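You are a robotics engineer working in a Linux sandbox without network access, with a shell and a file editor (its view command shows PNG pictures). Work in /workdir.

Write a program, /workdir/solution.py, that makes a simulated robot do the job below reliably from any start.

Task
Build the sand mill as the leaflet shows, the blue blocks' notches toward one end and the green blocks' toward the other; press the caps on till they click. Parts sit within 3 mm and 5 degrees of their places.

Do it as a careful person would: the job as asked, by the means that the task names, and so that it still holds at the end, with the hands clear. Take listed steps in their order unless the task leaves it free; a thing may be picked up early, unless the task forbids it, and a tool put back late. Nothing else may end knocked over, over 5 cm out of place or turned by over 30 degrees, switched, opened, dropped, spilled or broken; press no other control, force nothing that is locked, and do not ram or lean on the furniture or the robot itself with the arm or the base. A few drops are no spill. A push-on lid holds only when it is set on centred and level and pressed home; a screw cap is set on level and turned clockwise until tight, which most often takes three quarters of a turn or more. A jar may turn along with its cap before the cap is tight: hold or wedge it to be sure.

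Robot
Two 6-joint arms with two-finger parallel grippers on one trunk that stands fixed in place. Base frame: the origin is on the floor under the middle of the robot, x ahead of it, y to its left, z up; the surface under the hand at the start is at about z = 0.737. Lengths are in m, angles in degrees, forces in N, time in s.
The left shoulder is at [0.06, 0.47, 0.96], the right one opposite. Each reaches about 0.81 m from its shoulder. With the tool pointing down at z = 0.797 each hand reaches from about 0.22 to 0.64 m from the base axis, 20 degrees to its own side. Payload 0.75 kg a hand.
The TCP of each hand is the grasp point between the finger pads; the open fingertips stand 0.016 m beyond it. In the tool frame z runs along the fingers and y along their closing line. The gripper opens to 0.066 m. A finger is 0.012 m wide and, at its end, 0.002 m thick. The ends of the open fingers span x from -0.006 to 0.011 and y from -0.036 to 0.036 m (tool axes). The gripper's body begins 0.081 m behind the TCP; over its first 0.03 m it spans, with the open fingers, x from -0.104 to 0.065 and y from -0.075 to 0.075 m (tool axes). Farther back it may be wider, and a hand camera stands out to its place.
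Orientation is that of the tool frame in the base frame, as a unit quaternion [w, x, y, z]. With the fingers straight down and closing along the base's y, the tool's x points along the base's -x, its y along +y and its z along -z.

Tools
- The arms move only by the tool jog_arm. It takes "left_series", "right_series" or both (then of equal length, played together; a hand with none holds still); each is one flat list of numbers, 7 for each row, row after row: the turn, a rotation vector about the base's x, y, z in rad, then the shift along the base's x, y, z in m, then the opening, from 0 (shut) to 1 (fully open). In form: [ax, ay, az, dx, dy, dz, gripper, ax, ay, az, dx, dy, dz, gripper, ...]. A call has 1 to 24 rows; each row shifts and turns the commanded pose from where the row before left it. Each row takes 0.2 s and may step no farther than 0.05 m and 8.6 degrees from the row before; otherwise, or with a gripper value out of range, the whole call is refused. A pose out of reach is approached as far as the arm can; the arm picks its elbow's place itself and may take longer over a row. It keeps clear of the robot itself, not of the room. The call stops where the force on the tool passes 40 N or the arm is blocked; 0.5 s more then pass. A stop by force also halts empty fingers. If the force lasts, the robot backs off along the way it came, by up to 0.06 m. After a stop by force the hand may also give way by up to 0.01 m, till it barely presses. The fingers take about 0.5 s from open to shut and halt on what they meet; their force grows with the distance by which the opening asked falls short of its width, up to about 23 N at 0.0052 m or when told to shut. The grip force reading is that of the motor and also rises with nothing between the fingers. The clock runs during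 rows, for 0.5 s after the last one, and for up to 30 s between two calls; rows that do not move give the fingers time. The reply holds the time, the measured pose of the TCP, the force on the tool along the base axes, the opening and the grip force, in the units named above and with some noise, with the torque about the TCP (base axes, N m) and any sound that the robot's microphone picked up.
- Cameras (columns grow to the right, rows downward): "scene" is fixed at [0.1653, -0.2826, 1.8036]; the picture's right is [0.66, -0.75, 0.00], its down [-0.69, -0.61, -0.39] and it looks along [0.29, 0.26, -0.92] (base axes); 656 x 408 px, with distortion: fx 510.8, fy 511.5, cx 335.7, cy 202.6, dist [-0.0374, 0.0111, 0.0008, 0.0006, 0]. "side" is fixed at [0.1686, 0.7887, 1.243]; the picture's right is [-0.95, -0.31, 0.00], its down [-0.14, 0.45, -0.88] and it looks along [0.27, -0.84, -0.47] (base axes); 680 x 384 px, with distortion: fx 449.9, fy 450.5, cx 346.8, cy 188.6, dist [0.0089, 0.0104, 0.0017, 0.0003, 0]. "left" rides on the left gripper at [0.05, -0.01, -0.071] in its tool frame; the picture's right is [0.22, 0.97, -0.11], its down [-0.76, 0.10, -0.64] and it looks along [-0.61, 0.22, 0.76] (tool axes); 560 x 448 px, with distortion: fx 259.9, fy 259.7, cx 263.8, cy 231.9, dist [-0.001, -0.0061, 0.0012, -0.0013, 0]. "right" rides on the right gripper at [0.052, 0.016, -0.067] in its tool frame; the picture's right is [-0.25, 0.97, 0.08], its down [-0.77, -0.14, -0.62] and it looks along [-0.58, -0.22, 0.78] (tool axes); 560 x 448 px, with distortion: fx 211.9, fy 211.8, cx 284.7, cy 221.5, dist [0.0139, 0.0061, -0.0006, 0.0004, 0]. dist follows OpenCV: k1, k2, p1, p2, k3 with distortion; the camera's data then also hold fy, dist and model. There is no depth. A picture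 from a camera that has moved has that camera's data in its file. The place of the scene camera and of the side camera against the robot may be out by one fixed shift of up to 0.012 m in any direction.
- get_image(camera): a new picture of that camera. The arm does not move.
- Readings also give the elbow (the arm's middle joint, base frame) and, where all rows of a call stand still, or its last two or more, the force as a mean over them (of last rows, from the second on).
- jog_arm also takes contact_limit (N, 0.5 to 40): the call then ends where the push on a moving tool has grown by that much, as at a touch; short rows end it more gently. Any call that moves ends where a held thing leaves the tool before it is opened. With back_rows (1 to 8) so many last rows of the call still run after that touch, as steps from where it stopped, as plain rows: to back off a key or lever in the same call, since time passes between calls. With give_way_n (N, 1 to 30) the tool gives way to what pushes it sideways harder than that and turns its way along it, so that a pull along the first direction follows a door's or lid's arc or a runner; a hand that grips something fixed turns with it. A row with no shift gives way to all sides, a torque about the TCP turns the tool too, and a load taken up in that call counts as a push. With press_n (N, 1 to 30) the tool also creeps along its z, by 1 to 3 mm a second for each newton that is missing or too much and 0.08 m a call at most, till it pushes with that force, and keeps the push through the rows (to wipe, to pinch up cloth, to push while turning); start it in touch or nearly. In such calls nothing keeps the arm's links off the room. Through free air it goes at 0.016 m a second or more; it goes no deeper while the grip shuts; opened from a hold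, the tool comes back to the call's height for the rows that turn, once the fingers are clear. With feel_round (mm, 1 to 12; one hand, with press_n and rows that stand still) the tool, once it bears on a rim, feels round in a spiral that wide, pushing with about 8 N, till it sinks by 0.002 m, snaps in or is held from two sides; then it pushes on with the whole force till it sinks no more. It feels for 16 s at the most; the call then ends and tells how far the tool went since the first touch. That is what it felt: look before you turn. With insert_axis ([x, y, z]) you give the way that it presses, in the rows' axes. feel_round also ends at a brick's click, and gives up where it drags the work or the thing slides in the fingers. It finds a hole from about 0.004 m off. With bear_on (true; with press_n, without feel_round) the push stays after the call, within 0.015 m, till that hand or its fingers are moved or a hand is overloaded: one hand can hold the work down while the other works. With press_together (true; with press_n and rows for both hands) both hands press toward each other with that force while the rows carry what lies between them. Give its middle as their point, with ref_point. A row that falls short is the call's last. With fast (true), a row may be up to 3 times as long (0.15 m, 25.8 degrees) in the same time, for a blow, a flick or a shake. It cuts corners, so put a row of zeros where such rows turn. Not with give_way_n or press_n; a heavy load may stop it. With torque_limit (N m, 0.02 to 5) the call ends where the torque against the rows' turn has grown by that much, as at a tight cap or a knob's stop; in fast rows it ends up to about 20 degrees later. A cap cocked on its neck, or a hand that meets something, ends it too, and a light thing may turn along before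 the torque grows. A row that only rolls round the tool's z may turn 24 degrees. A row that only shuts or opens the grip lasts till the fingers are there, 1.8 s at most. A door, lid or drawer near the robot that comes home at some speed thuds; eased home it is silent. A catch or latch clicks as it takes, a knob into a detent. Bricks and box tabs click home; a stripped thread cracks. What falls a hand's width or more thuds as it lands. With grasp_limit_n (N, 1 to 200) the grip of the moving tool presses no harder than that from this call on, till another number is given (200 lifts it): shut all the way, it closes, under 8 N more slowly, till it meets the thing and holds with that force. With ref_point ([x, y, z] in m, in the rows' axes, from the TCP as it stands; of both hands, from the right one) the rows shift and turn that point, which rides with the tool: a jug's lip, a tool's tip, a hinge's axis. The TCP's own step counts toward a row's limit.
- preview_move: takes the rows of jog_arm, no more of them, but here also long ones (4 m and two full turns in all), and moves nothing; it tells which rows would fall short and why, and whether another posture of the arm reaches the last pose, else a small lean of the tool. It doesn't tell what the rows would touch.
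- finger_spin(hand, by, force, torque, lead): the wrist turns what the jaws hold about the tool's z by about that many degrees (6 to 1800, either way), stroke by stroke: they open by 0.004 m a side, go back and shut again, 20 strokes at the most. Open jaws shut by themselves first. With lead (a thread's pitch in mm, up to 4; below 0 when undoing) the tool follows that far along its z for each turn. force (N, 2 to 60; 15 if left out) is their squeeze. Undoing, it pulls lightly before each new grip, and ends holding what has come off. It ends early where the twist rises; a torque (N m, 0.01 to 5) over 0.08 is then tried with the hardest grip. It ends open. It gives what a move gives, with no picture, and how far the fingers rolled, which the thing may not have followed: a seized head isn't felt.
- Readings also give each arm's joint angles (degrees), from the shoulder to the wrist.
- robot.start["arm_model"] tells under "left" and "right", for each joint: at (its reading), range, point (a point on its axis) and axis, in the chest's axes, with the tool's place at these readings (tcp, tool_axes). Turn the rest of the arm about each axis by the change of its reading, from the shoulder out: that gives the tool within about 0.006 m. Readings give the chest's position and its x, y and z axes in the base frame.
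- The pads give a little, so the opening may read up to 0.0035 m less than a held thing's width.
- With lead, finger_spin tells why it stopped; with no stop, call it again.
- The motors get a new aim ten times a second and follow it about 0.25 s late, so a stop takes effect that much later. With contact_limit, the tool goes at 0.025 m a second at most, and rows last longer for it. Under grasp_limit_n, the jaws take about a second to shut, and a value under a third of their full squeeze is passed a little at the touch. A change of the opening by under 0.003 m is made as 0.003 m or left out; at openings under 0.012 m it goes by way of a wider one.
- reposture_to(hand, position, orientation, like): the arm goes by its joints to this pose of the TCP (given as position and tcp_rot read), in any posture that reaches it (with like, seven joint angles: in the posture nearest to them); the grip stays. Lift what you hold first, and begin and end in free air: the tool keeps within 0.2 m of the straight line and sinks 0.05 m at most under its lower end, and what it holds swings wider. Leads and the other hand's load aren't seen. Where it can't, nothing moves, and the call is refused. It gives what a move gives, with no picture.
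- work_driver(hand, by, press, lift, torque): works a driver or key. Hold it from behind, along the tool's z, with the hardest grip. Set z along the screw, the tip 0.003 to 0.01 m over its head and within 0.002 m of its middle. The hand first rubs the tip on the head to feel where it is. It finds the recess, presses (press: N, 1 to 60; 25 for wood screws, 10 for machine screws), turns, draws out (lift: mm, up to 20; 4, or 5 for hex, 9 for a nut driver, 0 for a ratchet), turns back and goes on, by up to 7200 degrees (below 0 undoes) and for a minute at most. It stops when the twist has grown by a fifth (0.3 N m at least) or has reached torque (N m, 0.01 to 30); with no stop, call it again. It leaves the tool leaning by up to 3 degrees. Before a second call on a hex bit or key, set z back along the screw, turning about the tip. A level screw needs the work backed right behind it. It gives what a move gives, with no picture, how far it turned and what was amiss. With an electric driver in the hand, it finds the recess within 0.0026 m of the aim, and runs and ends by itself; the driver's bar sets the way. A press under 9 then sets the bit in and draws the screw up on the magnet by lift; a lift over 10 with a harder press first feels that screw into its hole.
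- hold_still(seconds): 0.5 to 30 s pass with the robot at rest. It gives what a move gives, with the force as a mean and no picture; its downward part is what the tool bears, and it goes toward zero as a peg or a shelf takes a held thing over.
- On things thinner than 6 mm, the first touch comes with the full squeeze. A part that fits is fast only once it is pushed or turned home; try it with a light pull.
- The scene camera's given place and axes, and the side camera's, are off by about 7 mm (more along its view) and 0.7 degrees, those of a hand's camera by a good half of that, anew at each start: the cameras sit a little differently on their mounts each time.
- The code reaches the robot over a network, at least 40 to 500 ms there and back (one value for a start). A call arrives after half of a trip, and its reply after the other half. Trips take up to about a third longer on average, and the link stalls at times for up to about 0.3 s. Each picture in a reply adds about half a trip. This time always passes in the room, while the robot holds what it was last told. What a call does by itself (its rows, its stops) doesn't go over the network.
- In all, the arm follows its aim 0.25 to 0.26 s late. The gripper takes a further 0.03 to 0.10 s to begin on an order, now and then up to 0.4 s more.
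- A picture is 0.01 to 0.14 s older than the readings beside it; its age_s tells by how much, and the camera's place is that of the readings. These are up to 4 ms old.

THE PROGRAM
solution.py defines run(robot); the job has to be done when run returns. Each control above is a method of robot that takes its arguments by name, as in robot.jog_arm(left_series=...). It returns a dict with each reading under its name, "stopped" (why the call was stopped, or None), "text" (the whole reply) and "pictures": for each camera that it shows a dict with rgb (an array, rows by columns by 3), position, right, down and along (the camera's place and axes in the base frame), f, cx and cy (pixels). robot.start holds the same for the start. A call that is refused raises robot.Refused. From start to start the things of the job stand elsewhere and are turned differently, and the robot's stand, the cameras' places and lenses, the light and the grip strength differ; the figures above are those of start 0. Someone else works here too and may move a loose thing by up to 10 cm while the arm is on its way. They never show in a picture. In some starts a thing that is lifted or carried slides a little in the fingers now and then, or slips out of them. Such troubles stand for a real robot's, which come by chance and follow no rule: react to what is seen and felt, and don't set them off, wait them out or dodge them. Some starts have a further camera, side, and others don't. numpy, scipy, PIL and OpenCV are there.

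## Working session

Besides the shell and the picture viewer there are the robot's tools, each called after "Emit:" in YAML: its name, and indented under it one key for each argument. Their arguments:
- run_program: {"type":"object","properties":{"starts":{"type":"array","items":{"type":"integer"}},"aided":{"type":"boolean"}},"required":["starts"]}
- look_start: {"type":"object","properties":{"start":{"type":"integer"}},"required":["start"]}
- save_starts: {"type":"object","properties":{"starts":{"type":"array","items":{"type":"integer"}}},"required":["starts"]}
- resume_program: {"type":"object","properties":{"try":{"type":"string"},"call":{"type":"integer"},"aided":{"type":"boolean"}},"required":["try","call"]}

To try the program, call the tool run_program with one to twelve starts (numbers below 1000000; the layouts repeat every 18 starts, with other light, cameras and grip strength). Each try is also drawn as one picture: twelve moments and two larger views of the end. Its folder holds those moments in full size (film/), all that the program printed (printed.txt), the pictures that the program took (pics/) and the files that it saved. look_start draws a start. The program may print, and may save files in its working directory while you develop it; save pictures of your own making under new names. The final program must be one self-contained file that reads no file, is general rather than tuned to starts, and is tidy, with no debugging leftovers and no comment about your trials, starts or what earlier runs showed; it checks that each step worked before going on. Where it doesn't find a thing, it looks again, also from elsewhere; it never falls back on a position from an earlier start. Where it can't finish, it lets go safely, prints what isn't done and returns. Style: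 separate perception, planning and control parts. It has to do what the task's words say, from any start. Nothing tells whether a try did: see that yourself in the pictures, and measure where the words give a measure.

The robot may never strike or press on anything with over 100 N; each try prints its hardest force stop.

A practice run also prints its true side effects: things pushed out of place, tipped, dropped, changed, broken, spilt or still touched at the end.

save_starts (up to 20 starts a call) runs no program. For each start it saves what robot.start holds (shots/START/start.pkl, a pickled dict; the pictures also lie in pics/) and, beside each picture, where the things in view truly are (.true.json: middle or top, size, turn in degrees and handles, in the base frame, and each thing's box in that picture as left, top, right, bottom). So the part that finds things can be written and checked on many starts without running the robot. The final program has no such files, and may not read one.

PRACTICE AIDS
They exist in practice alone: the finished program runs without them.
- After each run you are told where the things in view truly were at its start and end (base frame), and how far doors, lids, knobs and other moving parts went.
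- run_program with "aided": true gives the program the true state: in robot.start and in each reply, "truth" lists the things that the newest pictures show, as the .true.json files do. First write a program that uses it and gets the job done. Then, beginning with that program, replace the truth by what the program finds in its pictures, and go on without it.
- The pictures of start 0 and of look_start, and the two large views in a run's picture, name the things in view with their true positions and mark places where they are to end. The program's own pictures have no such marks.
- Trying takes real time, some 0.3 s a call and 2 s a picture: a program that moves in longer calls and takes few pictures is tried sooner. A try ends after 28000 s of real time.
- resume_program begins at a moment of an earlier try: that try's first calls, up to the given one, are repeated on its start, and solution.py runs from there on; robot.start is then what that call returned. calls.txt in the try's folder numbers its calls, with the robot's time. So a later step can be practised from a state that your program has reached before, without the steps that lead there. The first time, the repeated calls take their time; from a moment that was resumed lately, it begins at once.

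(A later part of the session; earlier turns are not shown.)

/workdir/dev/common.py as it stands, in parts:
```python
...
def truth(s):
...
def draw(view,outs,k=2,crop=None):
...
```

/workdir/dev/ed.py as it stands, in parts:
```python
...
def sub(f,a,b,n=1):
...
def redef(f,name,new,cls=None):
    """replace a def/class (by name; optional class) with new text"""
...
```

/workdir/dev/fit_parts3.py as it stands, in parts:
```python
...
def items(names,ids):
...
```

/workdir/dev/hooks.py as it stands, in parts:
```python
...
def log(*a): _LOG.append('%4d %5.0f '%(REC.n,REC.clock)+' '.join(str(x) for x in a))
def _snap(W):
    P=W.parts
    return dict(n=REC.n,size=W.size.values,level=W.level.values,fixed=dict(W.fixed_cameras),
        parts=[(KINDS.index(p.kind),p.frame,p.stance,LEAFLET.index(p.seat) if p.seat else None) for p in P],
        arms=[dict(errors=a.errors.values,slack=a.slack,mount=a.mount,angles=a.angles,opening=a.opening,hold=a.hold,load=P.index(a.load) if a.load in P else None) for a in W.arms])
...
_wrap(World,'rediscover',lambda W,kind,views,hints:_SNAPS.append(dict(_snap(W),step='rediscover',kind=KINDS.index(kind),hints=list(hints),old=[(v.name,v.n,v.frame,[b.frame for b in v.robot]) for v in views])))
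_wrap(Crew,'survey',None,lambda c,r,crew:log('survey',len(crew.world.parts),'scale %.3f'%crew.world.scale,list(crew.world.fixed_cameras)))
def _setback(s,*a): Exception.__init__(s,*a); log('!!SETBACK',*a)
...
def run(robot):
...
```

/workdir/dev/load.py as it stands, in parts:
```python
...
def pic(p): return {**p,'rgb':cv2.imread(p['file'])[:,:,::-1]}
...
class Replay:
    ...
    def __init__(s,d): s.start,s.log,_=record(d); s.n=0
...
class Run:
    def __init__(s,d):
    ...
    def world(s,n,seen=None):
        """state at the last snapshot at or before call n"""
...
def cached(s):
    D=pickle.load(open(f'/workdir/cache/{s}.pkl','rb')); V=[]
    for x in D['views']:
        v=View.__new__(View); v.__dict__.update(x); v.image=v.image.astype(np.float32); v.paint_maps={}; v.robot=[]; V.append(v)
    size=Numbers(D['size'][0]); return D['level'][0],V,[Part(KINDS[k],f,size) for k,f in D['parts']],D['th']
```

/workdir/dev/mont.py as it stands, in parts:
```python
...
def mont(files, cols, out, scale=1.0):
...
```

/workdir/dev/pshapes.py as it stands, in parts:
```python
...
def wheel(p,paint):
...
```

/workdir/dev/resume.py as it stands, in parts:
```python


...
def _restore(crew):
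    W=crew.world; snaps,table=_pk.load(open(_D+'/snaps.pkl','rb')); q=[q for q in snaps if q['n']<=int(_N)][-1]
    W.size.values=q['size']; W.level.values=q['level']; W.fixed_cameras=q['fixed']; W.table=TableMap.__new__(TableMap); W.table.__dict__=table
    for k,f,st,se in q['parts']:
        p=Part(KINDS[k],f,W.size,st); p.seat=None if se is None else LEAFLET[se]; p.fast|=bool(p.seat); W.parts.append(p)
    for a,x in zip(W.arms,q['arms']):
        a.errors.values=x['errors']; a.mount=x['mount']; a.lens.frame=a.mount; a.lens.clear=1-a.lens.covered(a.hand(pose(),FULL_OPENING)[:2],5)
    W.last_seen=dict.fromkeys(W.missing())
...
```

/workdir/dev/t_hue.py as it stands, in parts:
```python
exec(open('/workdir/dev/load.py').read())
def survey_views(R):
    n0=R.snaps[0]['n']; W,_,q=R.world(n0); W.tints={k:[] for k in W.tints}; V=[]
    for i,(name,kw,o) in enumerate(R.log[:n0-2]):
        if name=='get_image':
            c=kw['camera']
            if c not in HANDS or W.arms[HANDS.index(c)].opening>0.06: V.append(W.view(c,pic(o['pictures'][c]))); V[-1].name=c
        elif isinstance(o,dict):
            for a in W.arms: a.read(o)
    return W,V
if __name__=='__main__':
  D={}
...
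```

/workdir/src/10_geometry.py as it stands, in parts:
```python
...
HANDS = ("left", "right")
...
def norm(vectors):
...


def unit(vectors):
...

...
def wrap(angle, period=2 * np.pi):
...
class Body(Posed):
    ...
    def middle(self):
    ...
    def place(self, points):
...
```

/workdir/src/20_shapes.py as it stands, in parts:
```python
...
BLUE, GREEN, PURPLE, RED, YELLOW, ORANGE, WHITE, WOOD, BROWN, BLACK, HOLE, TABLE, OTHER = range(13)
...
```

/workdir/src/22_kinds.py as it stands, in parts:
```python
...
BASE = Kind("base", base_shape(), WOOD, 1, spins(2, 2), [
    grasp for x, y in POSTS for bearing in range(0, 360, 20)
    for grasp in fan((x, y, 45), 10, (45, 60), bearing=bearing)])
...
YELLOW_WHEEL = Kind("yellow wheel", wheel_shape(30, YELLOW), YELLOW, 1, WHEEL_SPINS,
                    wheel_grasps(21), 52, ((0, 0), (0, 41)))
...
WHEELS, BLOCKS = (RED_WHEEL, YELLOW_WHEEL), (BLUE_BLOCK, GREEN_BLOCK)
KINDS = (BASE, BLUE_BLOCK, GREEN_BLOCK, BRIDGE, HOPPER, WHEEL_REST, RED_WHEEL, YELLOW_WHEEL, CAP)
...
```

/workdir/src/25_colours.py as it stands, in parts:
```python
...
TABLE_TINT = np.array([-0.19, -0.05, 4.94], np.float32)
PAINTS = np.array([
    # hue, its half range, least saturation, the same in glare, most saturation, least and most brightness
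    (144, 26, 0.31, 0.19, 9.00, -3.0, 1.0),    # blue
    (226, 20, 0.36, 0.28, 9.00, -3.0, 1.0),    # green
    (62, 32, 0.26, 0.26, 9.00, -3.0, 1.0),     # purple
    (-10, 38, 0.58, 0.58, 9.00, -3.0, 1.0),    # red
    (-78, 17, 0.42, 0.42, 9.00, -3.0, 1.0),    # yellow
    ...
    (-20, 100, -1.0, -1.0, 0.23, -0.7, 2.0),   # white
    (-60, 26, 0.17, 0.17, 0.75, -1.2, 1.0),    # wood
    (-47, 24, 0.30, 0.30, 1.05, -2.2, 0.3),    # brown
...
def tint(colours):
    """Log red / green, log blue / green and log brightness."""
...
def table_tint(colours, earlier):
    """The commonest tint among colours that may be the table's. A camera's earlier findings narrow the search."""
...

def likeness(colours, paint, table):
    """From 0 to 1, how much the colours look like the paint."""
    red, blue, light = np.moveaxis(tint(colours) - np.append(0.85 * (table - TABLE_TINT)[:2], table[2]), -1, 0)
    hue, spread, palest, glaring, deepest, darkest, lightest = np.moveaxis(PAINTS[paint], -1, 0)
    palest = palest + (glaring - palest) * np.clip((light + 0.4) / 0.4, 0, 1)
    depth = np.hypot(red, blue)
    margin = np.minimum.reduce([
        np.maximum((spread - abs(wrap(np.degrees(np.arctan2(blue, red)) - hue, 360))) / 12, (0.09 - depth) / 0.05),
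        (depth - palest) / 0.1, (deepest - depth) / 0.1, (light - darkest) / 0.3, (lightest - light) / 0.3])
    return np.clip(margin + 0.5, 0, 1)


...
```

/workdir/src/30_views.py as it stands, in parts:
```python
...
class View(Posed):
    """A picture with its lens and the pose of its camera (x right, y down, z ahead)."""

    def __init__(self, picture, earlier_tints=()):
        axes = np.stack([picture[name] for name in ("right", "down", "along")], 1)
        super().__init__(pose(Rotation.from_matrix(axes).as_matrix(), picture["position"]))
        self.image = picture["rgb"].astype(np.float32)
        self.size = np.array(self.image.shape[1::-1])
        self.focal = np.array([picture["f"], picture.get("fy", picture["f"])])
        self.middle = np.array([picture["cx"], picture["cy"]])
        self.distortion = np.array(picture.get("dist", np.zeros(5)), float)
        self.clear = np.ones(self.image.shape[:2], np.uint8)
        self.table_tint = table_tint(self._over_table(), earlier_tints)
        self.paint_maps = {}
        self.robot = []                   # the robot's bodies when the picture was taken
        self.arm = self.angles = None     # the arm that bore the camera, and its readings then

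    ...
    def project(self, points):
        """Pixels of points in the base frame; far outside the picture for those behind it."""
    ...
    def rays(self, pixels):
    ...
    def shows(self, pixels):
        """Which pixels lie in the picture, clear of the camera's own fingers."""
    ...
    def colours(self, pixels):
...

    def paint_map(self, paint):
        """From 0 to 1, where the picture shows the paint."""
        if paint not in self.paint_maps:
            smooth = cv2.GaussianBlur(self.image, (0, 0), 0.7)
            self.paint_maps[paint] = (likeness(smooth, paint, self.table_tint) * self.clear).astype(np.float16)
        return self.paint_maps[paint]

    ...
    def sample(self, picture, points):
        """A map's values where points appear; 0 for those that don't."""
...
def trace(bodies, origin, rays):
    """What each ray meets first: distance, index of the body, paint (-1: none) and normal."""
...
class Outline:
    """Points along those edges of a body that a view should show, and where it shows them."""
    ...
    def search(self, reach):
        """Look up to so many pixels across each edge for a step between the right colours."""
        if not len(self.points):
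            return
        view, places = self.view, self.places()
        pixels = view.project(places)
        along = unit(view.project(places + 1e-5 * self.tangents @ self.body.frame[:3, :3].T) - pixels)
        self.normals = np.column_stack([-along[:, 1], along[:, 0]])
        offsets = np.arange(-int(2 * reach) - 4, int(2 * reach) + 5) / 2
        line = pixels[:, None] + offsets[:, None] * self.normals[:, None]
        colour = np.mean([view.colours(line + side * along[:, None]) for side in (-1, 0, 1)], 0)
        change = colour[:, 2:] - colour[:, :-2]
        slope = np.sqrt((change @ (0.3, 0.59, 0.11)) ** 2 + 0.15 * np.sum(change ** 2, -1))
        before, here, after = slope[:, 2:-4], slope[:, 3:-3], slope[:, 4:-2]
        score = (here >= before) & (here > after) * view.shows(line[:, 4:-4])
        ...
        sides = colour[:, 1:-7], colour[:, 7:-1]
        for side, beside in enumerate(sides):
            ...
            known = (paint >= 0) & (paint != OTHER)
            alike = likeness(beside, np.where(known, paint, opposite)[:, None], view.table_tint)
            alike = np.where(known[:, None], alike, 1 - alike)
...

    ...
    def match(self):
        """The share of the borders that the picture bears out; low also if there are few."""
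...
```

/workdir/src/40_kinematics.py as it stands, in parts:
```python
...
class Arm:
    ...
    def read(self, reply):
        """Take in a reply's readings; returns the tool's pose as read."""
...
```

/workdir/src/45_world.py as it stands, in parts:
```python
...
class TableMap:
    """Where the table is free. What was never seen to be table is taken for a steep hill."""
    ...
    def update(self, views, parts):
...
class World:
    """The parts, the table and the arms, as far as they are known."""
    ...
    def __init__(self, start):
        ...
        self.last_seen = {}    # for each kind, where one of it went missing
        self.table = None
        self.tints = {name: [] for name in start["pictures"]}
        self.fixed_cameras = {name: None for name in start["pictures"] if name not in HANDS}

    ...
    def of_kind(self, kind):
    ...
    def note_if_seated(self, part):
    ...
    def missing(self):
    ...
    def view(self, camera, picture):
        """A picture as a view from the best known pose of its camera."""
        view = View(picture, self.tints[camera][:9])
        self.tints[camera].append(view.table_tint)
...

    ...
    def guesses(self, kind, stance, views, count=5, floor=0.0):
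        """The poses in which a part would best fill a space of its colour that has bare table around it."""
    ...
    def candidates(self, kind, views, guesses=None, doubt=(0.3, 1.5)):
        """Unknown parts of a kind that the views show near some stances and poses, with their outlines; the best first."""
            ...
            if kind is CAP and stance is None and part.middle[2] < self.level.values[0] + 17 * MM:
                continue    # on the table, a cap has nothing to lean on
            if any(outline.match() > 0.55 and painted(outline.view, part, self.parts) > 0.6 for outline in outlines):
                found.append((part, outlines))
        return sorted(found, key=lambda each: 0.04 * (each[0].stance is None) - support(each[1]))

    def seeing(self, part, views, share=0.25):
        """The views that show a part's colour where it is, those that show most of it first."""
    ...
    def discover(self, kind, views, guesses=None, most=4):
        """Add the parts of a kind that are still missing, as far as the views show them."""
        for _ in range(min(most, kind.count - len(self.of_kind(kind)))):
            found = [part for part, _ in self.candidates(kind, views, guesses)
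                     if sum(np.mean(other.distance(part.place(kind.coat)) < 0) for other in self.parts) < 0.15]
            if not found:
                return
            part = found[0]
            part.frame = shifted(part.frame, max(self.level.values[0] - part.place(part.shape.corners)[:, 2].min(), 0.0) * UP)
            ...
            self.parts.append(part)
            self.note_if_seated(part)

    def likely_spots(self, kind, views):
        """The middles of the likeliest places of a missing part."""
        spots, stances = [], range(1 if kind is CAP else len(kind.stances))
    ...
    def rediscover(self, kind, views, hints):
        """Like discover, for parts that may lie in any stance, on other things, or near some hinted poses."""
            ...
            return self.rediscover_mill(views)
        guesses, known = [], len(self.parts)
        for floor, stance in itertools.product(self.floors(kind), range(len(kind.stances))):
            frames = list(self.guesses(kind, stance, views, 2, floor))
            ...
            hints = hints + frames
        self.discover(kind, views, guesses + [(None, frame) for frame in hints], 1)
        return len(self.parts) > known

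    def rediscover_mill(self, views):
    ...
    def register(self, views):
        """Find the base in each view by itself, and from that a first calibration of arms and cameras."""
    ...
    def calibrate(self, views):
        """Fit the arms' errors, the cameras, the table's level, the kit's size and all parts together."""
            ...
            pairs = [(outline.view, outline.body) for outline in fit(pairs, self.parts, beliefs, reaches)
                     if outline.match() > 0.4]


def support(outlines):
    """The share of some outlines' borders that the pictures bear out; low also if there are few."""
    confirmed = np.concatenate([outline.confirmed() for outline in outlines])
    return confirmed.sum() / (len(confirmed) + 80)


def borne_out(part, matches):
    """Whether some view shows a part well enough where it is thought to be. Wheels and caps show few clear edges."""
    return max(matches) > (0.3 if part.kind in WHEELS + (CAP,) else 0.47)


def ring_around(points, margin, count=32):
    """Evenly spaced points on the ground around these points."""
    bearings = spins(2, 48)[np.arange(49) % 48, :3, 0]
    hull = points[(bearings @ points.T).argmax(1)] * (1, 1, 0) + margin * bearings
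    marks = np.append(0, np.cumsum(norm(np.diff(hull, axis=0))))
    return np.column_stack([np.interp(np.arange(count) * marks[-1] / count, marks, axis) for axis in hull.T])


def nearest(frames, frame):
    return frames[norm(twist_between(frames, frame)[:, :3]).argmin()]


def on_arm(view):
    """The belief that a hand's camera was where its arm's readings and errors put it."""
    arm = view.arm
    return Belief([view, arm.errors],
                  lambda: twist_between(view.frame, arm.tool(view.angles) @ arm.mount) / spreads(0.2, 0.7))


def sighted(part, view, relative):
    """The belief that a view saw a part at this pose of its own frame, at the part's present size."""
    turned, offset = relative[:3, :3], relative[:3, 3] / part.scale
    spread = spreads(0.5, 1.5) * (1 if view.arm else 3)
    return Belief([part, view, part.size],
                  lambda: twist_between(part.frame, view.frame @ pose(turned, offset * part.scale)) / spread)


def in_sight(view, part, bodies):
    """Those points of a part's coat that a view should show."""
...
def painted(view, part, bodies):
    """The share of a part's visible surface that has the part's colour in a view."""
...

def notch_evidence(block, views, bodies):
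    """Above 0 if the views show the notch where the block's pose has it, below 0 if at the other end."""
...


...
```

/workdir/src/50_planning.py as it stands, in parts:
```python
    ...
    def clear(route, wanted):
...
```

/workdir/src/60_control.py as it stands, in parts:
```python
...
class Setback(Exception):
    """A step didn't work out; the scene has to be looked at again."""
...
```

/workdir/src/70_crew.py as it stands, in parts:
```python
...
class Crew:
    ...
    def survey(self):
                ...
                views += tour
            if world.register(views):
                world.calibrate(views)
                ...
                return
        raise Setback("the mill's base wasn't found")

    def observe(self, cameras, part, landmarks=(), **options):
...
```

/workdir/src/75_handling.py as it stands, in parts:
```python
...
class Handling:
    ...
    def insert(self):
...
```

```bash
cd /workdir && export OMP_NUM_THREADS=1 OPENBLAS_NUM_THREADS=1 && cat > /tmp/e.py <<'E'
import sys; sys.path.insert(0,'dev')
from ed import *
sub('25','''    # hue, its half range,''','''    # usual hue, its half range,''')
sub('25','(144, 26,','(147, 26,')
sub('25','(62, 32, 0.26','(57, 32, 0.26')
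sub('25','(-10, 38,','(-14, 38,')
sub('25','(-60, 26,','(-63, 26,')
sub('25','''def likeness(colours, paint, table):
    """From 0 to 1, how much the colours look like the paint."""
    red, blue, light = np.moveaxis(tint(colours) - np.append(0.85 * (table - TABLE_TINT)[:2], table[2]), -1, 0)
    hue, spread, palest, glaring, deepest, darkest, lightest = np.moveaxis(PAINTS[paint], -1, 0)
''','''def likeness(tints, paints):
    """From 0 to 1, how much tints look like paints."""
    red, blue, light = np.moveaxis(tints, -1, 0)
    hue, spread, palest, glaring, deepest, darkest, lightest = np.moveaxis(paints, -1, 0)
''')
sub('30','''    def __init__(self, picture, earlier_tints=()):''','''    def __init__(self, picture, paints=PAINTS, earlier_tints=()):''')
sub('30','''        self.paint_maps = {}
''','''        self.paints, self.paint_maps = paints, {}
''')
sub('30','''    def paint_map(self, paint):''','''    def true_tint(self, colours):
        """Tints without the camera's cast, and with the table's brightness as 0."""
        return tint(colours) - np.append(0.85 * (self.table_tint - TABLE_TINT)[:2], self.table_tint[2])

    def paint_map(self, paint):''')
sub('30','likeness(smooth, paint, self.table_tint)','likeness(self.true_tint(smooth), self.paints[paint])')
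sub('30','likeness(beside, np.where(known, paint, opposite)[:, None], view.table_tint)','likeness(view.true_tint(beside), view.paints[np.where(known, paint, opposite)[:, None]])')
sub('45','View(picture, self.tints[camera][:9])','View(picture, self.paints, self.tints[camera][:9])')
sub('45','''        self.table = None
        self.tints''','''        self.table = None
        self.paints = PAINTS.copy()
        self.tints''')
sub('45','''        """Add the parts of a kind that are still missing, as far as the views show them."""
        for _ in range''','''        """Add the parts of a kind that are still missing, as far as the views show them. False if they show none."""
        known = len(self.parts)
        for _ in range''')
sub('45','''            if not found:
                return
            part = found[0]''','''            if not found:
                break
            part = found[0]''')
sub('45','''            self.note_if_seated(part)

''','''            self.note_if_seated(part)
        return len(self.parts) > known

''')
sub('45','''        guesses, known = [], len(self.parts)
''','''        guesses = []
''')
sub('45','''        self.discover(kind, views, guesses + [(None, frame) for frame in hints], 1)
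        return len(self.parts) > known
''','''        return self.discover(kind, views, guesses + [(None, frame) for frame in hints], 1)
''')
sub('45','''                     if outline.match() > 0.4]

''','''                     if outline.match() > 0.4]

    def repaint(self, paint, hue, views):
        self.paints[paint, 0] = hue
        for view in views:
            view.paint_maps.pop(paint, None)

    def in_some_hue(self, paint, search, views):
        """Whether a search of the views succeeds with a paint in its usual hue, or else in one to either side."""
        for shift in (0.8, -0.8, 0.0):
            if search(views):
                return True
            self.repaint(paint, PAINTS[paint, 0] + shift * PAINTS[paint, 1], views)
        return False

    def learn_hue(self, kind, views):
        tints = [view.true_tint(view.colours(view.project(places)[None])[0]) for part in self.of_kind(kind)
                 for view in views if view.arm and len(places := in_sight(view, part, self.parts))]
        if tints and kind.paint != WHITE:
            red, blue, _ = np.median(np.vstack(tints), 0)
            self.repaint(kind.paint, np.degrees(np.arctan2(blue, red)), views)

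    def take_stock(self, views):
        """Calibrate, and find the parts and the hues that they have. False if the base isn't found."""
        if not self.in_some_hue(BASE.paint, self.register, views):
            return False
        self.calibrate(views)
        for kind in self.missing():
            self.in_some_hue(kind.paint, functools.partial(self.discover, kind), views)
        for kind in KINDS:
            self.learn_hue(kind, views)
            self.discover(kind, views)
        self.calibrate(views)
        self.fixed_cameras = {name: view.frame for name, view in zip(self.fixed_cameras, views)}
        self.table = TableMap(self.level.values[0], views)
        self.table.update(views, self.parts)
        self.last_seen = dict.fromkeys(self.missing())
        return True

''')
s=open('src/70_crew.py').read(); a=s.index('            if world.register(views):'); b=s.index('                return\n        raise Setback("the mill')
open('src/70_crew.py','w').write(s[:a]+'            if world.take_stock(views):\n'+s[b:])
sub('dev/hooks.py','fixed=dict(W.fixed_cameras),','fixed=dict(W.fixed_cameras),paints=W.paints.copy(),')
sub('dev/hooks.py',"list(crew.world.fixed_cameras)))","list(crew.world.fixed_cameras),(crew.world.paints-PAINTS)[:9,0].round()))")
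sub('dev/load.py',"W.fixed_cameras=q['fixed'];","W.fixed_cameras=q['fixed']; W.paints=q.get('paints',W.paints);")
sub('dev/load.py',"v.paint_maps={};","v.paint_maps={}; v.paints=PAINTS;")
sub('dev/resume.py',"W.fixed_cameras=q['fixed'];","W.fixed_cameras=q['fixed']; W.paints=q.get('paints',W.paints);")
E
python3 /tmp/e.py && cat > dev/t_stock.py <<'E'
exec(open('/workdir/dev/t_hue.py').read().split("if __name__")[0])
# t_stock.py shift run...   (shift: turn of all hues as a share of their half range; 'r' random)
P0=PAINTS.copy()
for d in sys.argv[2:]:
    R=Run(d); W0,_=survey_views(R); n0=R.snaps[0]['n']; t0=time.time()
    sh=np.random.default_rng(int(d.split('_')[1])).choice([-1,1],9)*float(sys.argv[1]); sh[WHITE]=0
    PAINTS[:9,0]=P0[:9,0]+sh*P0[:9,1]
    W=World(R.start); V=[]
    for a,b in zip(W.arms,W0.arms): a.mount=a.lens.frame=b.mount
    for name,kw,o in R.log[:n0-len(W.fixed_cameras)]:
        if name=='get_image':
            c=kw['camera']
            if c not in HANDS or W.arms[HANDS.index(c)].opening>0.06: V.append(W.view(c,pic(o['pictures'][c])))
        elif isinstance(o,dict):
            for a in W.arms: a.read(o)
    ok=W.take_stock(V)
    if not ok: print(d,'NO BASE'); continue
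    e=[min(norm(p.middle-q.middle) for q in W0.of_kind(p.kind)) for p in W.parts]
    print(d,'n',len(W.parts),len(W0.parts),[k.name for k in W.missing()],'maxerr %.1f'%(1000*max(e)),W.parts[np.argmax(e)].kind.name,'hues',wrap(W.paints-P0,360)[:9,0].round().astype(int),'t %.0f'%(time.time()-t0),flush=True)
E
(python3 dev/t_stock.py 0 31_154 31_152 31_153 30_146 30_150 25_139 > /tmp/a.txt 2>&1 & python3 dev/t_stock.py 0.8 31_154 31_152 31_153 30_146 30_150 25_139 > /tmp/b.txt 2>&1; wait); cat /tmp/a.txt /tmp/b.txt
```

```text
31_154 n 14 14 [] maxerr 1.3 base hues [-16  -9   2  -9  16  11   0   6   0] t 38
31_152 n 14 14 [] maxerr 0.8 base hues [ 6  0  1 -4  4 -4  0  4  3] t 37
31_153 n 14 14 [] maxerr 0.9 hopper hues [ 10  -1   1 -11   5  10   0  -5   5] t 42
30_146 n 14 14 [] maxerr 1.1 base hues [  8   0  -6  -2   9 -22   0  -5   2] t 38
30_150 n 14 14 [] maxerr 1.0 base hues [10  2  3 -4 14 -8  0  2 -5] t 42
25_139 n 14 14 [] maxerr 1.3 hopper hues [12  7  1 13 15 18  0 -2  6] t 35
31_154 n 14 14 [] maxerr 191.7 hopper hues [-16  -8   2  -9  16  -2   0   6   0] t 45
31_152 n 14 14 [] maxerr 51.6 green block hues [  4   1   7  -7   2 -10   0   4   4] t 40
31_153 n 14 14 [] maxerr 0.9 base hues [ 10  -1   1 -11   5  10   0  -5   5] t 69
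30_146 n 14 14 [] maxerr 1.3 base hues [  8   0  -6  -2  15 -21   0  -5   1] t 37
30_150 n 14 14 [] maxerr 0.8 base hues [10  4  3 -4 12 -8  0  2 -5] t 40
25_139 n 13 14 ['yellow wheel'] maxerr 203.5 hopper hues [ 12   7   1  13  14 -11   0  -2   6] t 44
```

```bash
cd /workdir && export OMP_NUM_THREADS=1 OPENBLAS_NUM_THREADS=1 && grep -n "def wheel_shape" -A12 src/22_kinds.py && cat > /tmp/h.py <<'E'
exec(open('/workdir/dev/load.py').read())
D={}
for f in glob.glob('out/hue*.pkl'): D.update(pickle.load(open(f,'rb')))
for d,A in sorted(D.items()):
    if d[-3:] not in ('154','152','153','146','150','139'): continue
    A=A.astype(float); o=[]
    for p in range(9):
        t=A[(A[:,3]==p)&(A[:,5]<2),:3]; m=np.median(t,0); o.append(wrap(np.degrees(np.arctan2(m[1],m[0]))-PAINTS[p,0],360))
    t=A[(A[:,3]==YELLOW)&(A[:,5]<2),:3]; h=wrap(np.degrees(np.arctan2(t[:,1],t[:,0]))-PAINTS[YELLOW,0],360)
    print(d[-3:],np.round(o).astype(int),np.percentile(h,[5,15,25,50,75,85,95]).round())
E
python3 /tmp/h.py
```

```text
BLUE [26.    0.31  0.19  9.  ]
    hue [-19.64  -8.75  -3.78   1.4    7.96  12.09  16.36]
    sat [0.43 0.52 0.59 0.66 0.69 0.76 0.77]
    light [-0.95 -0.84 -0.7  -0.63 -0.52 -0.37 -0.34]
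    like [0.79 0.94 0.97 0.98 0.98 0.99 1.  ]
    like2 [0.93 0.94 0.97 0.98 0.99 0.99 1.  ]
GREEN [20.    0.36  0.28  9.  ]
    hue [-9.72 -8.3  -5.16 -2.08  1.47  6.79  8.12]
    sat [0.66 0.77 0.83 0.89 0.98 1.16 1.21]
    light [-0.96 -0.91 -0.82 -0.74 -0.62 -0.52 -0.49]
    like [0.91 0.93 0.97 0.98 0.99 1.   1.  ]
    like2 [0.94 0.95 0.98 0.99 0.99 1.   1.  ]
PURPLE [32.    0.26  0.26  9.  ]
    hue [-10.18  -8.39  -3.33  -1.1    1.64   5.88  11.69]
    sat [0.47 0.54 0.61 0.67 0.71 0.78 0.8 ]
    light [-0.71 -0.67 -0.56 -0.49 -0.43 -0.36 -0.33]
    like [0.68 0.71 0.76 0.79 0.81 0.85 0.85]
    like2 [0.69 0.71 0.76 0.79 0.82 0.84 0.85]
RED [38.    0.58  0.58  9.  ]
    hue [-26.66 -23.72 -10.63   1.53   8.57  16.48  19.11]
    sat [0.86 0.88 0.94 1.03 1.1  1.19 1.27]
    light [-1.2  -1.11 -0.76 -0.68 -0.6  -0.46 -0.31]
    like [0.85 0.88 0.92 0.94 0.95 0.97 0.98]
    like2 [0.9  0.9  0.93 0.95 0.96 0.97 0.98]
YELLOW [17.    0.42  0.42  9.  ]
    hue [-10.99  -4.38  -1.26   2.23   5.17   8.82  14.49]
    sat [0.65 0.67 0.77 0.84 0.93 1.08 1.18]
    light [-0.56 -0.48 -0.27 -0.1  -0.01  0.12  0.18]
    like [0.61 0.73 0.87 0.91 0.94 0.97 0.99]
    like2 [0.65 0.8  0.9  0.93 0.95 0.96 0.98]
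ORANGE [35.    0.48  0.48  9.  ]
    hue [-24.05 -20.88 -15.76  -7.89   8.46  15.48  17.63]
    sat [0.78 0.84 0.93 1.03 1.16 1.4  1.56]
    light [-1.05 -0.96 -0.78 -0.69 -0.58 -0.48 -0.41]
    like [0.87 0.88 0.93 0.94 0.96 0.98 0.99]
    like2 [0.87 0.89 0.93 0.95 0.97 0.98 0.99]
WHITE [100.    -1.    -1.     0.23]
    hue [-93.16 -84.73 -63.45 -47.21 -28.93  27.67  36.97]
    sat [0.02 0.04 0.06 0.09 0.1  0.13 0.13]
    light [-0.14 -0.05  0.13  0.28  0.36  0.44  0.48]
    like [0.74 0.82 0.91 0.95 0.96 0.98 0.98]
    like2 [0.82 0.88 0.93 0.96 0.98 0.99 0.99]
WOOD [26.    0.17  0.17  0.75]
    hue [-17.4  -12.71  -5.86  -1.63   3.07  13.68  15.5 ]
    sat [0.29 0.3  0.36 0.39 0.43 0.48 0.51]
    light [-0.05 -0.03  0.02  0.1   0.19  0.26  0.3 ]
    like [0.77 0.92 0.94 0.95 0.96 0.98 0.98]
    like2 [0.92 0.94 0.95 0.96 0.97 0.98 0.98]
BROWN [24.    0.3   0.3   1.05]
    hue [-17.31 -16.55  -8.04   1.58   8.49  16.64  17.94]
    sat [0.39 0.41 0.51 0.54 0.57 0.67 0.7 ]
    light [-0.92 -0.75 -0.62 -0.57 -0.52 -0.41 -0.25]
    like [0.78 0.8  0.86 0.9  0.91 0.93 0.94]
    like2 [0.85 0.85 0.89 0.91 0.92 0.94 0.94]
```

```bash
cd /workdir; export OMP_NUM_THREADS=1 OPENBLAS_NUM_THREADS=1; grep -h "def wheel_shape" -A9 src/*; cat > /tmp/h.py <<'E'
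exec(open('/workdir/dev/load.py').read())
D={}
for f in glob.glob('out/hue*.pkl'): D.update(pickle.load(open(f,'rb')))
for d,A in sorted(D.items()):
    if d[-3:] not in ('154','152','153','146','150','139'): continue
    A=A.astype(float); o=[]
    for p in range(9):
        t=A[(A[:,3]==p)&(A[:,5]<2),:3]; m=np.median(t,0); o.append(wrap(np.degrees(np.arctan2(m[1],m[0]))-PAINTS[p,0],360))
    t=A[(A[:,3]==YELLOW)&(A[:,5]<2),:3]; h=wrap(np.degrees(np.arctan2(t[:,1],t[:,0]))-PAINTS[YELLOW,0],360)
    print(d[-3:],np.round(o).astype(int),np.percentile(h,[5,15,25,50,75,85,95]).round())
E
python3 /tmp/h.py
```

```text
def wheel_shape(radius, paint):
    solids = [lathe([(radius - 2, -14), (radius - 2, 14)], OTHER, axis=1)]
    for sign in SIGNS:
        solids += [lathe([(radius, sign * 14), (radius, sign * 18)], paint, axis=1, sides=48),
                   lathe([(9.2, sign * 18), (5.2, sign * 25)], WOOD, axis=1, sides=16),
                   lathe([(AXLE_RADIUS, sign * 25), (AXLE_RADIUS, sign * 48)], WOOD, axis=1, sides=16)]
    return Shape(solids)


def bridge_shape():
139 [ 12   7  -3  15   6  18 -46  -2   4] [ 1.  3.  4.  6. 10. 13. 22.]
146 [  9   0  -8  -1   1 -24 -48  -5   1] [-4. -2. -1.  1.  6. 12. 26.]
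150 [ 10   2  -1   2   5  -8 -20   3  -2] [ 1.  2.  3.  5.  7. 10. 21.]
152 [  5   1   2  -5  -1 -13  12   4   2] [-5. -3. -2. -0.  3.  7. 15.]
153 [  9   0   0  -8   1  11 -70  -6   6] [-5. -4. -3. -1.  2.  5. 10.]
154 [-20  -9   0  -6   6  18  28   6   9] [ 0.  1.  2.  3.  5.  8. 15.]
```

```bash
cd /workdir && export OMP_NUM_THREADS=1 OPENBLAS_NUM_THREADS=1 && cat > /tmp/e.py <<'E'
import sys; sys.path.insert(0,'dev')
from ed import *
redef('45','learn_hue','''
    def learn_hues(self, views):
        tints, paints = [], []
        for view in (view for view in views if view.arm):
            pixels = 4 * np.argwhere(view.clear[::4, ::4].T)
            tints.append(view.true_tint(view.image[pixels[:, 1], pixels[:, 0]]))
            paints.append(trace(self.parts + view.robot, view.frame[:3, 3], view.rays(pixels))[2])
        tints, paints = np.concatenate(tints), np.concatenate(paints)
        for paint in {part.kind.paint for part in self.parts} & set(paints) - {WHITE}:
            red, blue, _ = np.median(tints[paints == paint], 0)
            self.repaint(paint, np.degrees(np.arctan2(blue, red)), views)
''')
sub('45','''        for kind in KINDS:
            self.learn_hue(kind, views)
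            self.discover(kind, views)
''','''        self.learn_hues(views)
        for kind in self.missing():
            self.discover(kind, views)
''')
sub('25','(147, 26,','(146, 26,')
E
python3 /tmp/e.py; (python3 dev/t_stock.py 0 31_154 31_152 31_153 30_146 30_150 25_139 31_155 31_156 30_144 30_145 > /tmp/a.txt 2>&1 & python3 dev/t_stock.py 0.5 31_154 31_152 31_153 30_146 30_150 25_139 31_155 31_156 30_144 30_145 > /tmp/b.txt 2>&1; wait); cat /tmp/a.txt /tmp/b.txt
```

```text
31_154 n 14 14 [] maxerr 1.5 base hues [-18  -9  -1  -5   6  18   0   6   9] t 38
31_152 n 14 14 [] maxerr 0.8 base hues [  6   2   0  -5   0 -12   0   4   2] t 38
31_153 n 14 14 [] maxerr 0.9 hopper hues [11  0  0 -8  1 12  0 -6  6] t 40
30_146 n 14 14 [] maxerr 1.4 base hues [ 10   0  -8  -2   1 -24   0  -5   1] t 37
30_150 n 14 14 [] maxerr 1.0 base hues [11  2 -1  1  4 -8  0  3 -2] t 41
25_139 n 14 14 [] maxerr 1.1 hopper hues [13  7 -1 15  6 19  0 -2  4] t 37
31_155 n 14 14 [] maxerr 1.1 base hues [ 3 -3  0  5  4 15  0  6  3] t 38
31_156 n 14 14 [] maxerr 0.8 base hues [ 14   5   0 -10   3 -16   0  -1   6] t 40
30_144 n 14 14 [] maxerr 0.9 base hues [ 17   6   0   7   7 -17   0   0 -17] t 41
30_145 n 14 14 [] maxerr 0.9 base hues [ -8 -10  -2   1   4 -11   0   9  18] t 38
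31_154 n 14 14 [] maxerr 1.4 base hues [-18  -9   0  -5   5  18   0   6   9] t 37
31_152 n 14 14 [] maxerr 3.7 wheel rest hues [  6   1  13  -8  -1 -13   0   4   2] t 38
31_153 n 14 14 [] maxerr 1.1 hopper hues [11  0  0 -9  0 12  0 -6  6] t 39
30_146 n 14 14 [] maxerr 1.3 base hues [ 10   0  -8  -2   1 -24   0  -5   1] t 36
30_150 n 14 14 [] maxerr 0.8 cap hues [11  2 -1  1  4 -8  0  3 -2] t 37
25_139 n 14 14 [] maxerr 1.1 base hues [13  7 -1 15  6 18  0 -2  4] t 39
31_155 n 14 14 [] maxerr 0.9 base hues [ 3 -3  0  5  4 15  0  6  3] t 39
31_156 n 14 14 [] maxerr 1.0 base hues [ 14   5   0 -10   4 -16   0  -1   6] t 41
30_144 n 14 14 [] maxerr 0.9 base hues [ 17   6   0   7   7 -17   0   0 -17] t 42
30_145 n 14 14 [] maxerr 913.3 yellow wheel hues [ -8 -10  -2   1 -12 -11   0   9  17] t 37
```

```bash
cd /workdir && export OMP_NUM_THREADS=1 OPENBLAS_NUM_THREADS=1 && cat > /tmp/y.py <<'E'
src=open('/workdir/dev/t_stock.py').read()
a,b=src.split("P0=PAINTS.copy()")
exec(a)
c0=World.candidates; ims=[]
def c(W,kind,views,*a,**k):
    r=c0(W,kind,views,*a,**k)
    if kind is YELLOW_WHEEL:
        print('hue',W.paints[YELLOW,0])
        for p,O in r:
            print('  ',p.middle,'sup %.2f'%support(O),[(round(o.match(),2),round(float(painted(o.view,p,W.parts)),2),len(o.points)) for o in O])
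            for o in O[:3]:
                v=o.view; k=3; cc=110; x,y=np.clip(v.project(p.middle[None])[0]-cc/2,0,v.size-cc).astype(int); ims.append(draw(v,[o],k)[y*k:(y+cc)*k,x*k:(x+cc)*k])
        p=W0.of_kind(kind)[0]
        print('true',p.middle,[round(float(painted(v,p,W.parts)),2) for v in W.seeing(p,views,0.05)])
        for v in W.seeing(p,views,0.05)[:4]:
            o=Outline(v,p,W.parts,3); o.search(2); k=3; cc=110; x,y=np.clip(v.project(p.middle[None])[0]-cc/2,0,v.size-cc).astype(int); ims.append(draw(v,[o],k)[y*k:(y+cc)*k,x*k:(x+cc)*k]); print('   m',o.match())
    return r
World.candidates=c
exec("P0=PAINTS.copy()"+b)
mont(ims[:3]+ims[-4:],4,'out/a.png')
E
python3 /tmp/y.py 0.5 30_145
```

```text
hue -86.5
   [0.79 0.37 0.79] sup 0.32 [(np.float64(0.61), 0.96, 38), (np.float64(0.34), 0.98, 58), (np.float64(0.47), 0.97, 36), (np.float64(0.5), 0.96, 36)]
   [0.78 0.38 0.79] sup 0.23 [(np.float64(0.58), 0.65, 36), (np.float64(0.33), 0.98, 55), (np.float64(0.23), 0.63, 31), (np.float64(0.28), 0.63, 29)]
true [ 0.28 -0.39  0.79] [0.87, 0.84, 0.38, 0.31, 0.15, 0.19]
   m 0.53125
   m 0.5434782608695652
   m 0.41935483870967744
   m 0.44
30_145 n 14 14 [] maxerr 913.3 yellow wheel hues [ -8 -10  -2   1 -12 -11   0   9  17] t 37
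```

View /workdir/out/a.png

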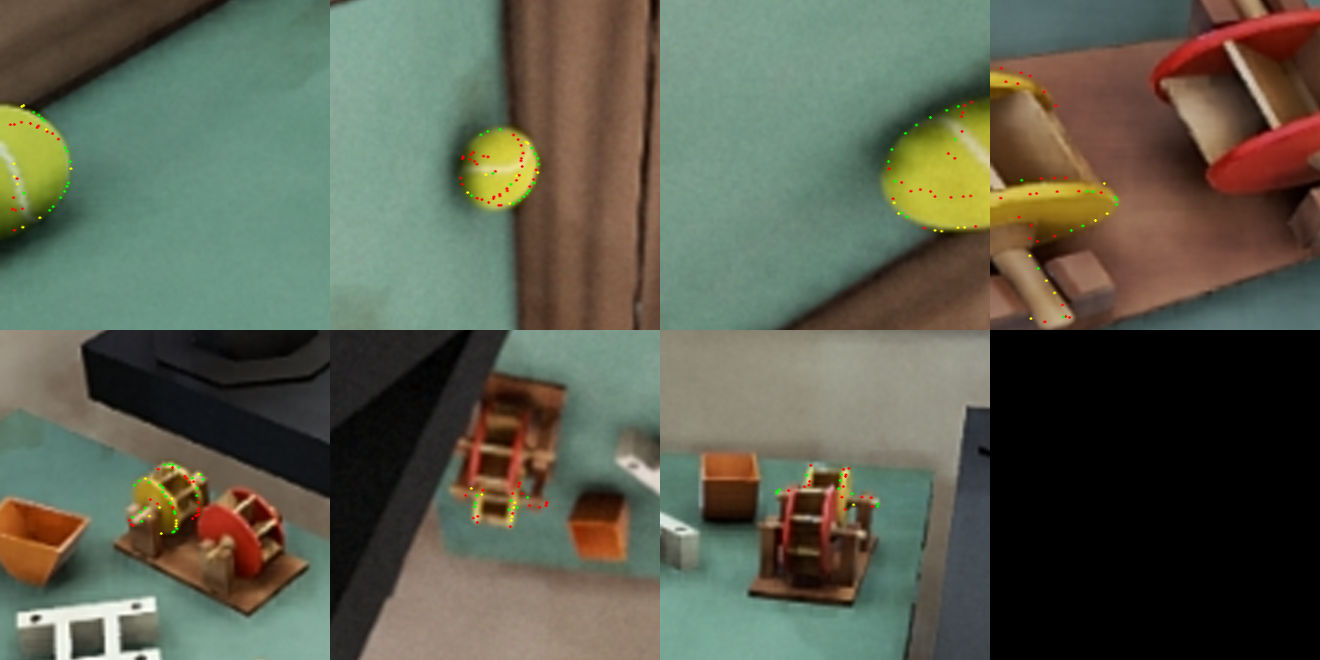

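```bash
cd /workdir && export OMP_NUM_THREADS=1 OPENBLAS_NUM_THREADS=1 && cat > /tmp/h.py <<'E'
exec(open('/workdir/dev/load.py').read())
D={}
for s in range(56):
    for t in truth(s): D.setdefault(t['name'],[]).append(t['centre'])
for n,c in D.items():
    c=np.array(c); print(n,len(c),c.min(0),c.max(0))
    if 'ball' in n: print(sorted(map(tuple,c[:,:2].round(2).tolist())))
E
python3 /tmp/h.py; ls cache | wc -l
```

```text
blue side block 112 [ 0.22 -0.06  0.76] [0.62 0.28 0.78]
green side block 112 [ 0.21 -0.13  0.77] [0.67 0.37 0.79]
mill base 56 [ 0.29 -0.22  0.82] [0.51 0.01 0.85]
mill bridge 56 [ 0.42 -0.49  0.75] [ 0.63 -0.1   0.77]
post cap 224 [ 0.22 -0.13  0.74] [0.76 0.49 0.76]
red paddle wheel 56 [ 0.29 -0.42  0.78] [ 0.45 -0.21  0.8 ]
sand hopper 56 [ 0.39 -0.65  0.76] [ 0.6  -0.39  0.78]
wheel rest 56 [ 0.28 -0.47  0.76] [ 0.45 -0.25  0.78]
yellow paddle wheel 56 [ 0.27 -0.52  0.78] [ 0.45 -0.3   0.8 ]
leaflet 24 [ 0.69 -0.26  0.86] [0.8  0.01 0.89]
tennis ball 3 [0.78 0.44 0.78] [0.78 0.44 0.78]
[(0.78, 0.44), (0.78, 0.44), (0.78, 0.44)]
sand pail handle 6 [ 0.64 -0.69  0.87] [ 0.72 -0.55  0.87]
sand pail 3 [ 0.75 -0.51  0.82] [ 0.75 -0.51  0.82]
21
```

```bash
cd /workdir && export OMP_NUM_THREADS=1 OPENBLAS_NUM_THREADS=1 && cat > dev/t_ball.py <<'E'
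exec(open('/workdir/dev/t_hue.py').read().split("if __name__")[0])
def inner(p,O,W):
    s=[]
    for o in O:
        v=o.view; pl=p.place(np.array([[0,0,0.]])); 
        pl=p.place(p.kind.coat*(1,0.5,1)); pl=pl[v.shows(v.project(pl))]; eye=v.frame[:3,3]
        _,ow,pa,_=trace([p]+[b for b in W.parts+v.robot if b is not p],eye,unit(pl-eye)); s.append(v.sample(v.paint_map(p.kind.paint),pl[(ow==0)&(pa==OTHER)]))
    return np.concatenate(s).mean()
for d in sys.argv[1:]:
    R=Run(d); W,V=survey_views(R); W.calibrate(V); W.learn_hues(V); t=W.of_kind(YELLOW_WHEEL)[0]; W.parts.remove(t); out=[]
    for g in W.guesses(YELLOW_WHEEL,0,V):
        for p,O in W.candidates(YELLOW_WHEEL,V,[(0,g)]):
            out.append(('T' if norm(p.middle-t.middle)<0.004 else 't' if norm(p.middle-t.middle)<0.05 else 'F%.2f'%p.middle[0],int(100*support(O)),int(100*max(o.match() for o in O)),int(100*inner(p,O,W))))
    print(d,*['%s:%d/%d/%d'%o for o in sorted(set(out))],flush=True)
E
(python3 dev/t_ball.py 30_144 30_145 30_146 30_147 30_148 30_149 30_150 30_151 25_140 > /tmp/a.txt 2>&1 & python3 dev/t_ball.py 31_152 31_153 31_154 31_155 31_156 31_157 25_141 25_142 25_143 > /tmp/b.txt 2>&1; wait); cat /tmp/a.txt /tmp/b.txt
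```

```text
30_144 T:52/71/43 T:54/73/48
30_145 T:29/55/55 T:33/74/61 T:38/79/63 t:24/55/59
30_146 T:42/69/5 T:43/74/5 T:44/75/5
30_147 T:57/76/2 T:59/75/3
30_148 T:54/72/43 T:54/77/41
30_149 T:42/73/58 T:43/69/58 t:27/56/28 t:28/56/66
30_150 T:34/65/36 T:47/65/9 T:48/65/7
30_151 T:44/60/40 T:45/61/30 T:47/73/31
25_140 T:35/66/31 T:37/66/32 t:18/68/42
31_152 T:54/74/8 T:57/74/16 T:57/75/16 T:58/82/16
31_153 T:46/73/66 T:47/75/66 T:49/76/66
31_154 T:36/68/53 T:47/74/46 t:30/72/40
31_155 T:47/77/28 T:50/74/28 T:52/78/27
31_156 T:50/70/53 T:52/73/56 T:53/70/54
31_157 T:39/71/37 T:46/67/29 T:46/68/29 T:50/73/33
25_141 T:42/65/31 T:43/72/31 T:44/76/32 t:29/61/41
25_142 T:45/68/50 T:45/69/50 T:45/75/52 t:24/55/44 t:27/56/46
25_143 T:56/71/8 T:57/74/8 t:24/55/41
```

```bash
cd /workdir && export OMP_NUM_THREADS=1 OPENBLAS_NUM_THREADS=1 && cat > /tmp/e.py <<'E'
import sys; sys.path.insert(0,'dev')
from ed import *
sub('45','''                continue    # on the table, a cap has nothing to lean on
''','''                continue    # on the table, a cap has nothing to lean on
            if kind in WHEELS and is_ball(part, seeing):
                continue
''')
sub('45','''def notch_evidence(''','''def is_ball(wheel, views):
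    """Whether what seems to be a wheel has its colour also between the discs."""
    seen = []
    for view in views:
        eye, places = view.frame[:3, 3], wheel.place(wheel.kind.coat * (1, 0, 1))
        between = view.shows(view.project(places)) & (trace([wheel], eye, unit(places - eye))[2] == OTHER)
        seen.extend(view.sample(view.paint_map(wheel.kind.paint), places[between]))
    return sum(seen) > 0.82 * len(seen) + 3


def notch_evidence(''')
E
python3 /tmp/e.py; sed -i 's/coat\*(1,0.5,1)/coat*(1,0,1)/' dev/t_ball.py; cat > /tmp/z.py <<'E'
exec(open('/workdir/dev/load.py').read())
def is_ball(wheel, views):
    seen = []
    for view in views:
        eye, places = view.frame[:3, 3], wheel.place(wheel.kind.coat * (1, 0, 1))
        between = view.shows(view.project(places)) & (trace([wheel], eye, unit(places - eye))[2] == OTHER)
        seen.extend(view.sample(view.paint_map(wheel.kind.paint), places[between]))
    wheel.ball=(sum(seen)-3)/max(len(seen),1); return False
for f in sorted(glob.glob('runs/0[123]*/log.txt')):
    if 'FIND yellow' not in open(f).read() and 'FIND red' not in open(f).read(): continue
    try: R=Run('/workdir/'+f[:-8])
    except Exception as e: continue
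    k=0
    for q in R.snaps:
        if q.get('step')=='rediscover' and KINDS[q['kind']] in WHEELS and k<2:
            k+=1; W,_,_=R.world(q['n']); V=[]
            for name,n,fr,rb in q['old']:
                v=W.view(name,pic(R.log[n-1][2]['pictures'][name])); v.frame=fr
                for b,x in zip(v.robot,rb): b.frame=x
                V.append(v)
            W.parts=[p for p in W.parts if p.kind is not KINDS[q['kind']]]
            ok=W.rediscover(KINDS[q['kind']],V,q['hints']); p=W.parts[-1]
            print(f[5:-8],q['n'],KINDS[q['kind']].name,ok and (p.stance,p.middle,round(float(p.ball),2)),flush=True)
E
(python3 /tmp/z.py > /tmp/a.txt 2>&1 & (python3 dev/t_stock.py 0.5 30_145; python3 dev/t_ball.py 30_145 30_149 31_153 31_156 25_142) > /tmp/b.txt 2>&1; wait); cat /tmp/a.txt /tmp/b.txt
```

```text
018_start108 320 red wheel (None, array([ 0.36, -0.01,  0.8 ]), 0.16)
018_start114 178 red wheel (0, array([ 0.21, -0.24,  0.79]), 0.09)
018_start114 188 yellow wheel (0, array([ 0.28, -0.31,  0.79]), 0.02)
018_start4 264 red wheel (1, array([ 0.63, -0.07,  0.78]), 0.42)
018_start4 298 red wheel (None, array([ 0.41, -0.03,  0.81]), 0.13)
020_start110 262 yellow wheel (2, array([ 0.27, -0.21,  0.78]), 0.9)
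020_start110 319 red wheel (1, array([ 0.45, -0.34,  0.78]), 0.1)
021_start109 336 red wheel (0, array([ 0.29, -0.31,  0.79]), 0.1)
021_start109 514 yellow wheel (0, array([ 0.29, -0.4 ,  0.79]), 0.87)
021_start111 277 red wheel (0, array([ 0.34, -0.26,  0.79]), 0.5)
021_start111 637 yellow wheel (0, array([ 0.35, -0.36,  0.79]), 0.12)
021_start112 231 red wheel (0, array([ 0.46, -0.24,  0.79]), 0.05)
021_start112 400 yellow wheel (0, array([ 0.45, -0.33,  0.79]), 0.87)
021_start116 310 red wheel (None, array([ 0.33, -0.22,  0.79]), 0.14)
021_start116 498 yellow wheel (0, array([ 0.33, -0.33,  0.79]), 0.77)
022_start118 443 yellow wheel (0, array([ 0.27, -0.39,  0.8 ]), 0.01)
031_start152 213 red wheel (1, array([ 0.3 , -0.15,  0.78]), 0.07)
031_start153 595 yellow wheel (0, array([ 0.32, -0.52,  0.8 ]), 0.47)
031_start155 295 red wheel (None, array([ 0.4 , -0.26,  0.78]), 0.64)
031_start155 322 red wheel (None, array([ 0.4 , -0.27,  0.78]), 0.67)
031_start157 486 red wheel (0, array([ 0.33, -0.29,  0.78]), 0.43)
031_start157 675 yellow wheel False
30_145 n 14 14 [] maxerr 1.0 base hues [ -8 -10  -2   1   4 -11   0   9  18] t 43
30_145 T:29/55/38 T:33/74/33 T:38/79/36 t:24/55/34
30_149 T:42/73/53 T:43/69/51 t:27/56/25 t:28/56/69
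31_153 T:46/73/56 T:47/75/56 T:49/76/57
31_156 T:50/70/48 T:52/73/50 T:53/70/48
25_142 T:45/68/46 T:45/69/46 T:45/75/45 t:24/55/34 t:27/56/56
```

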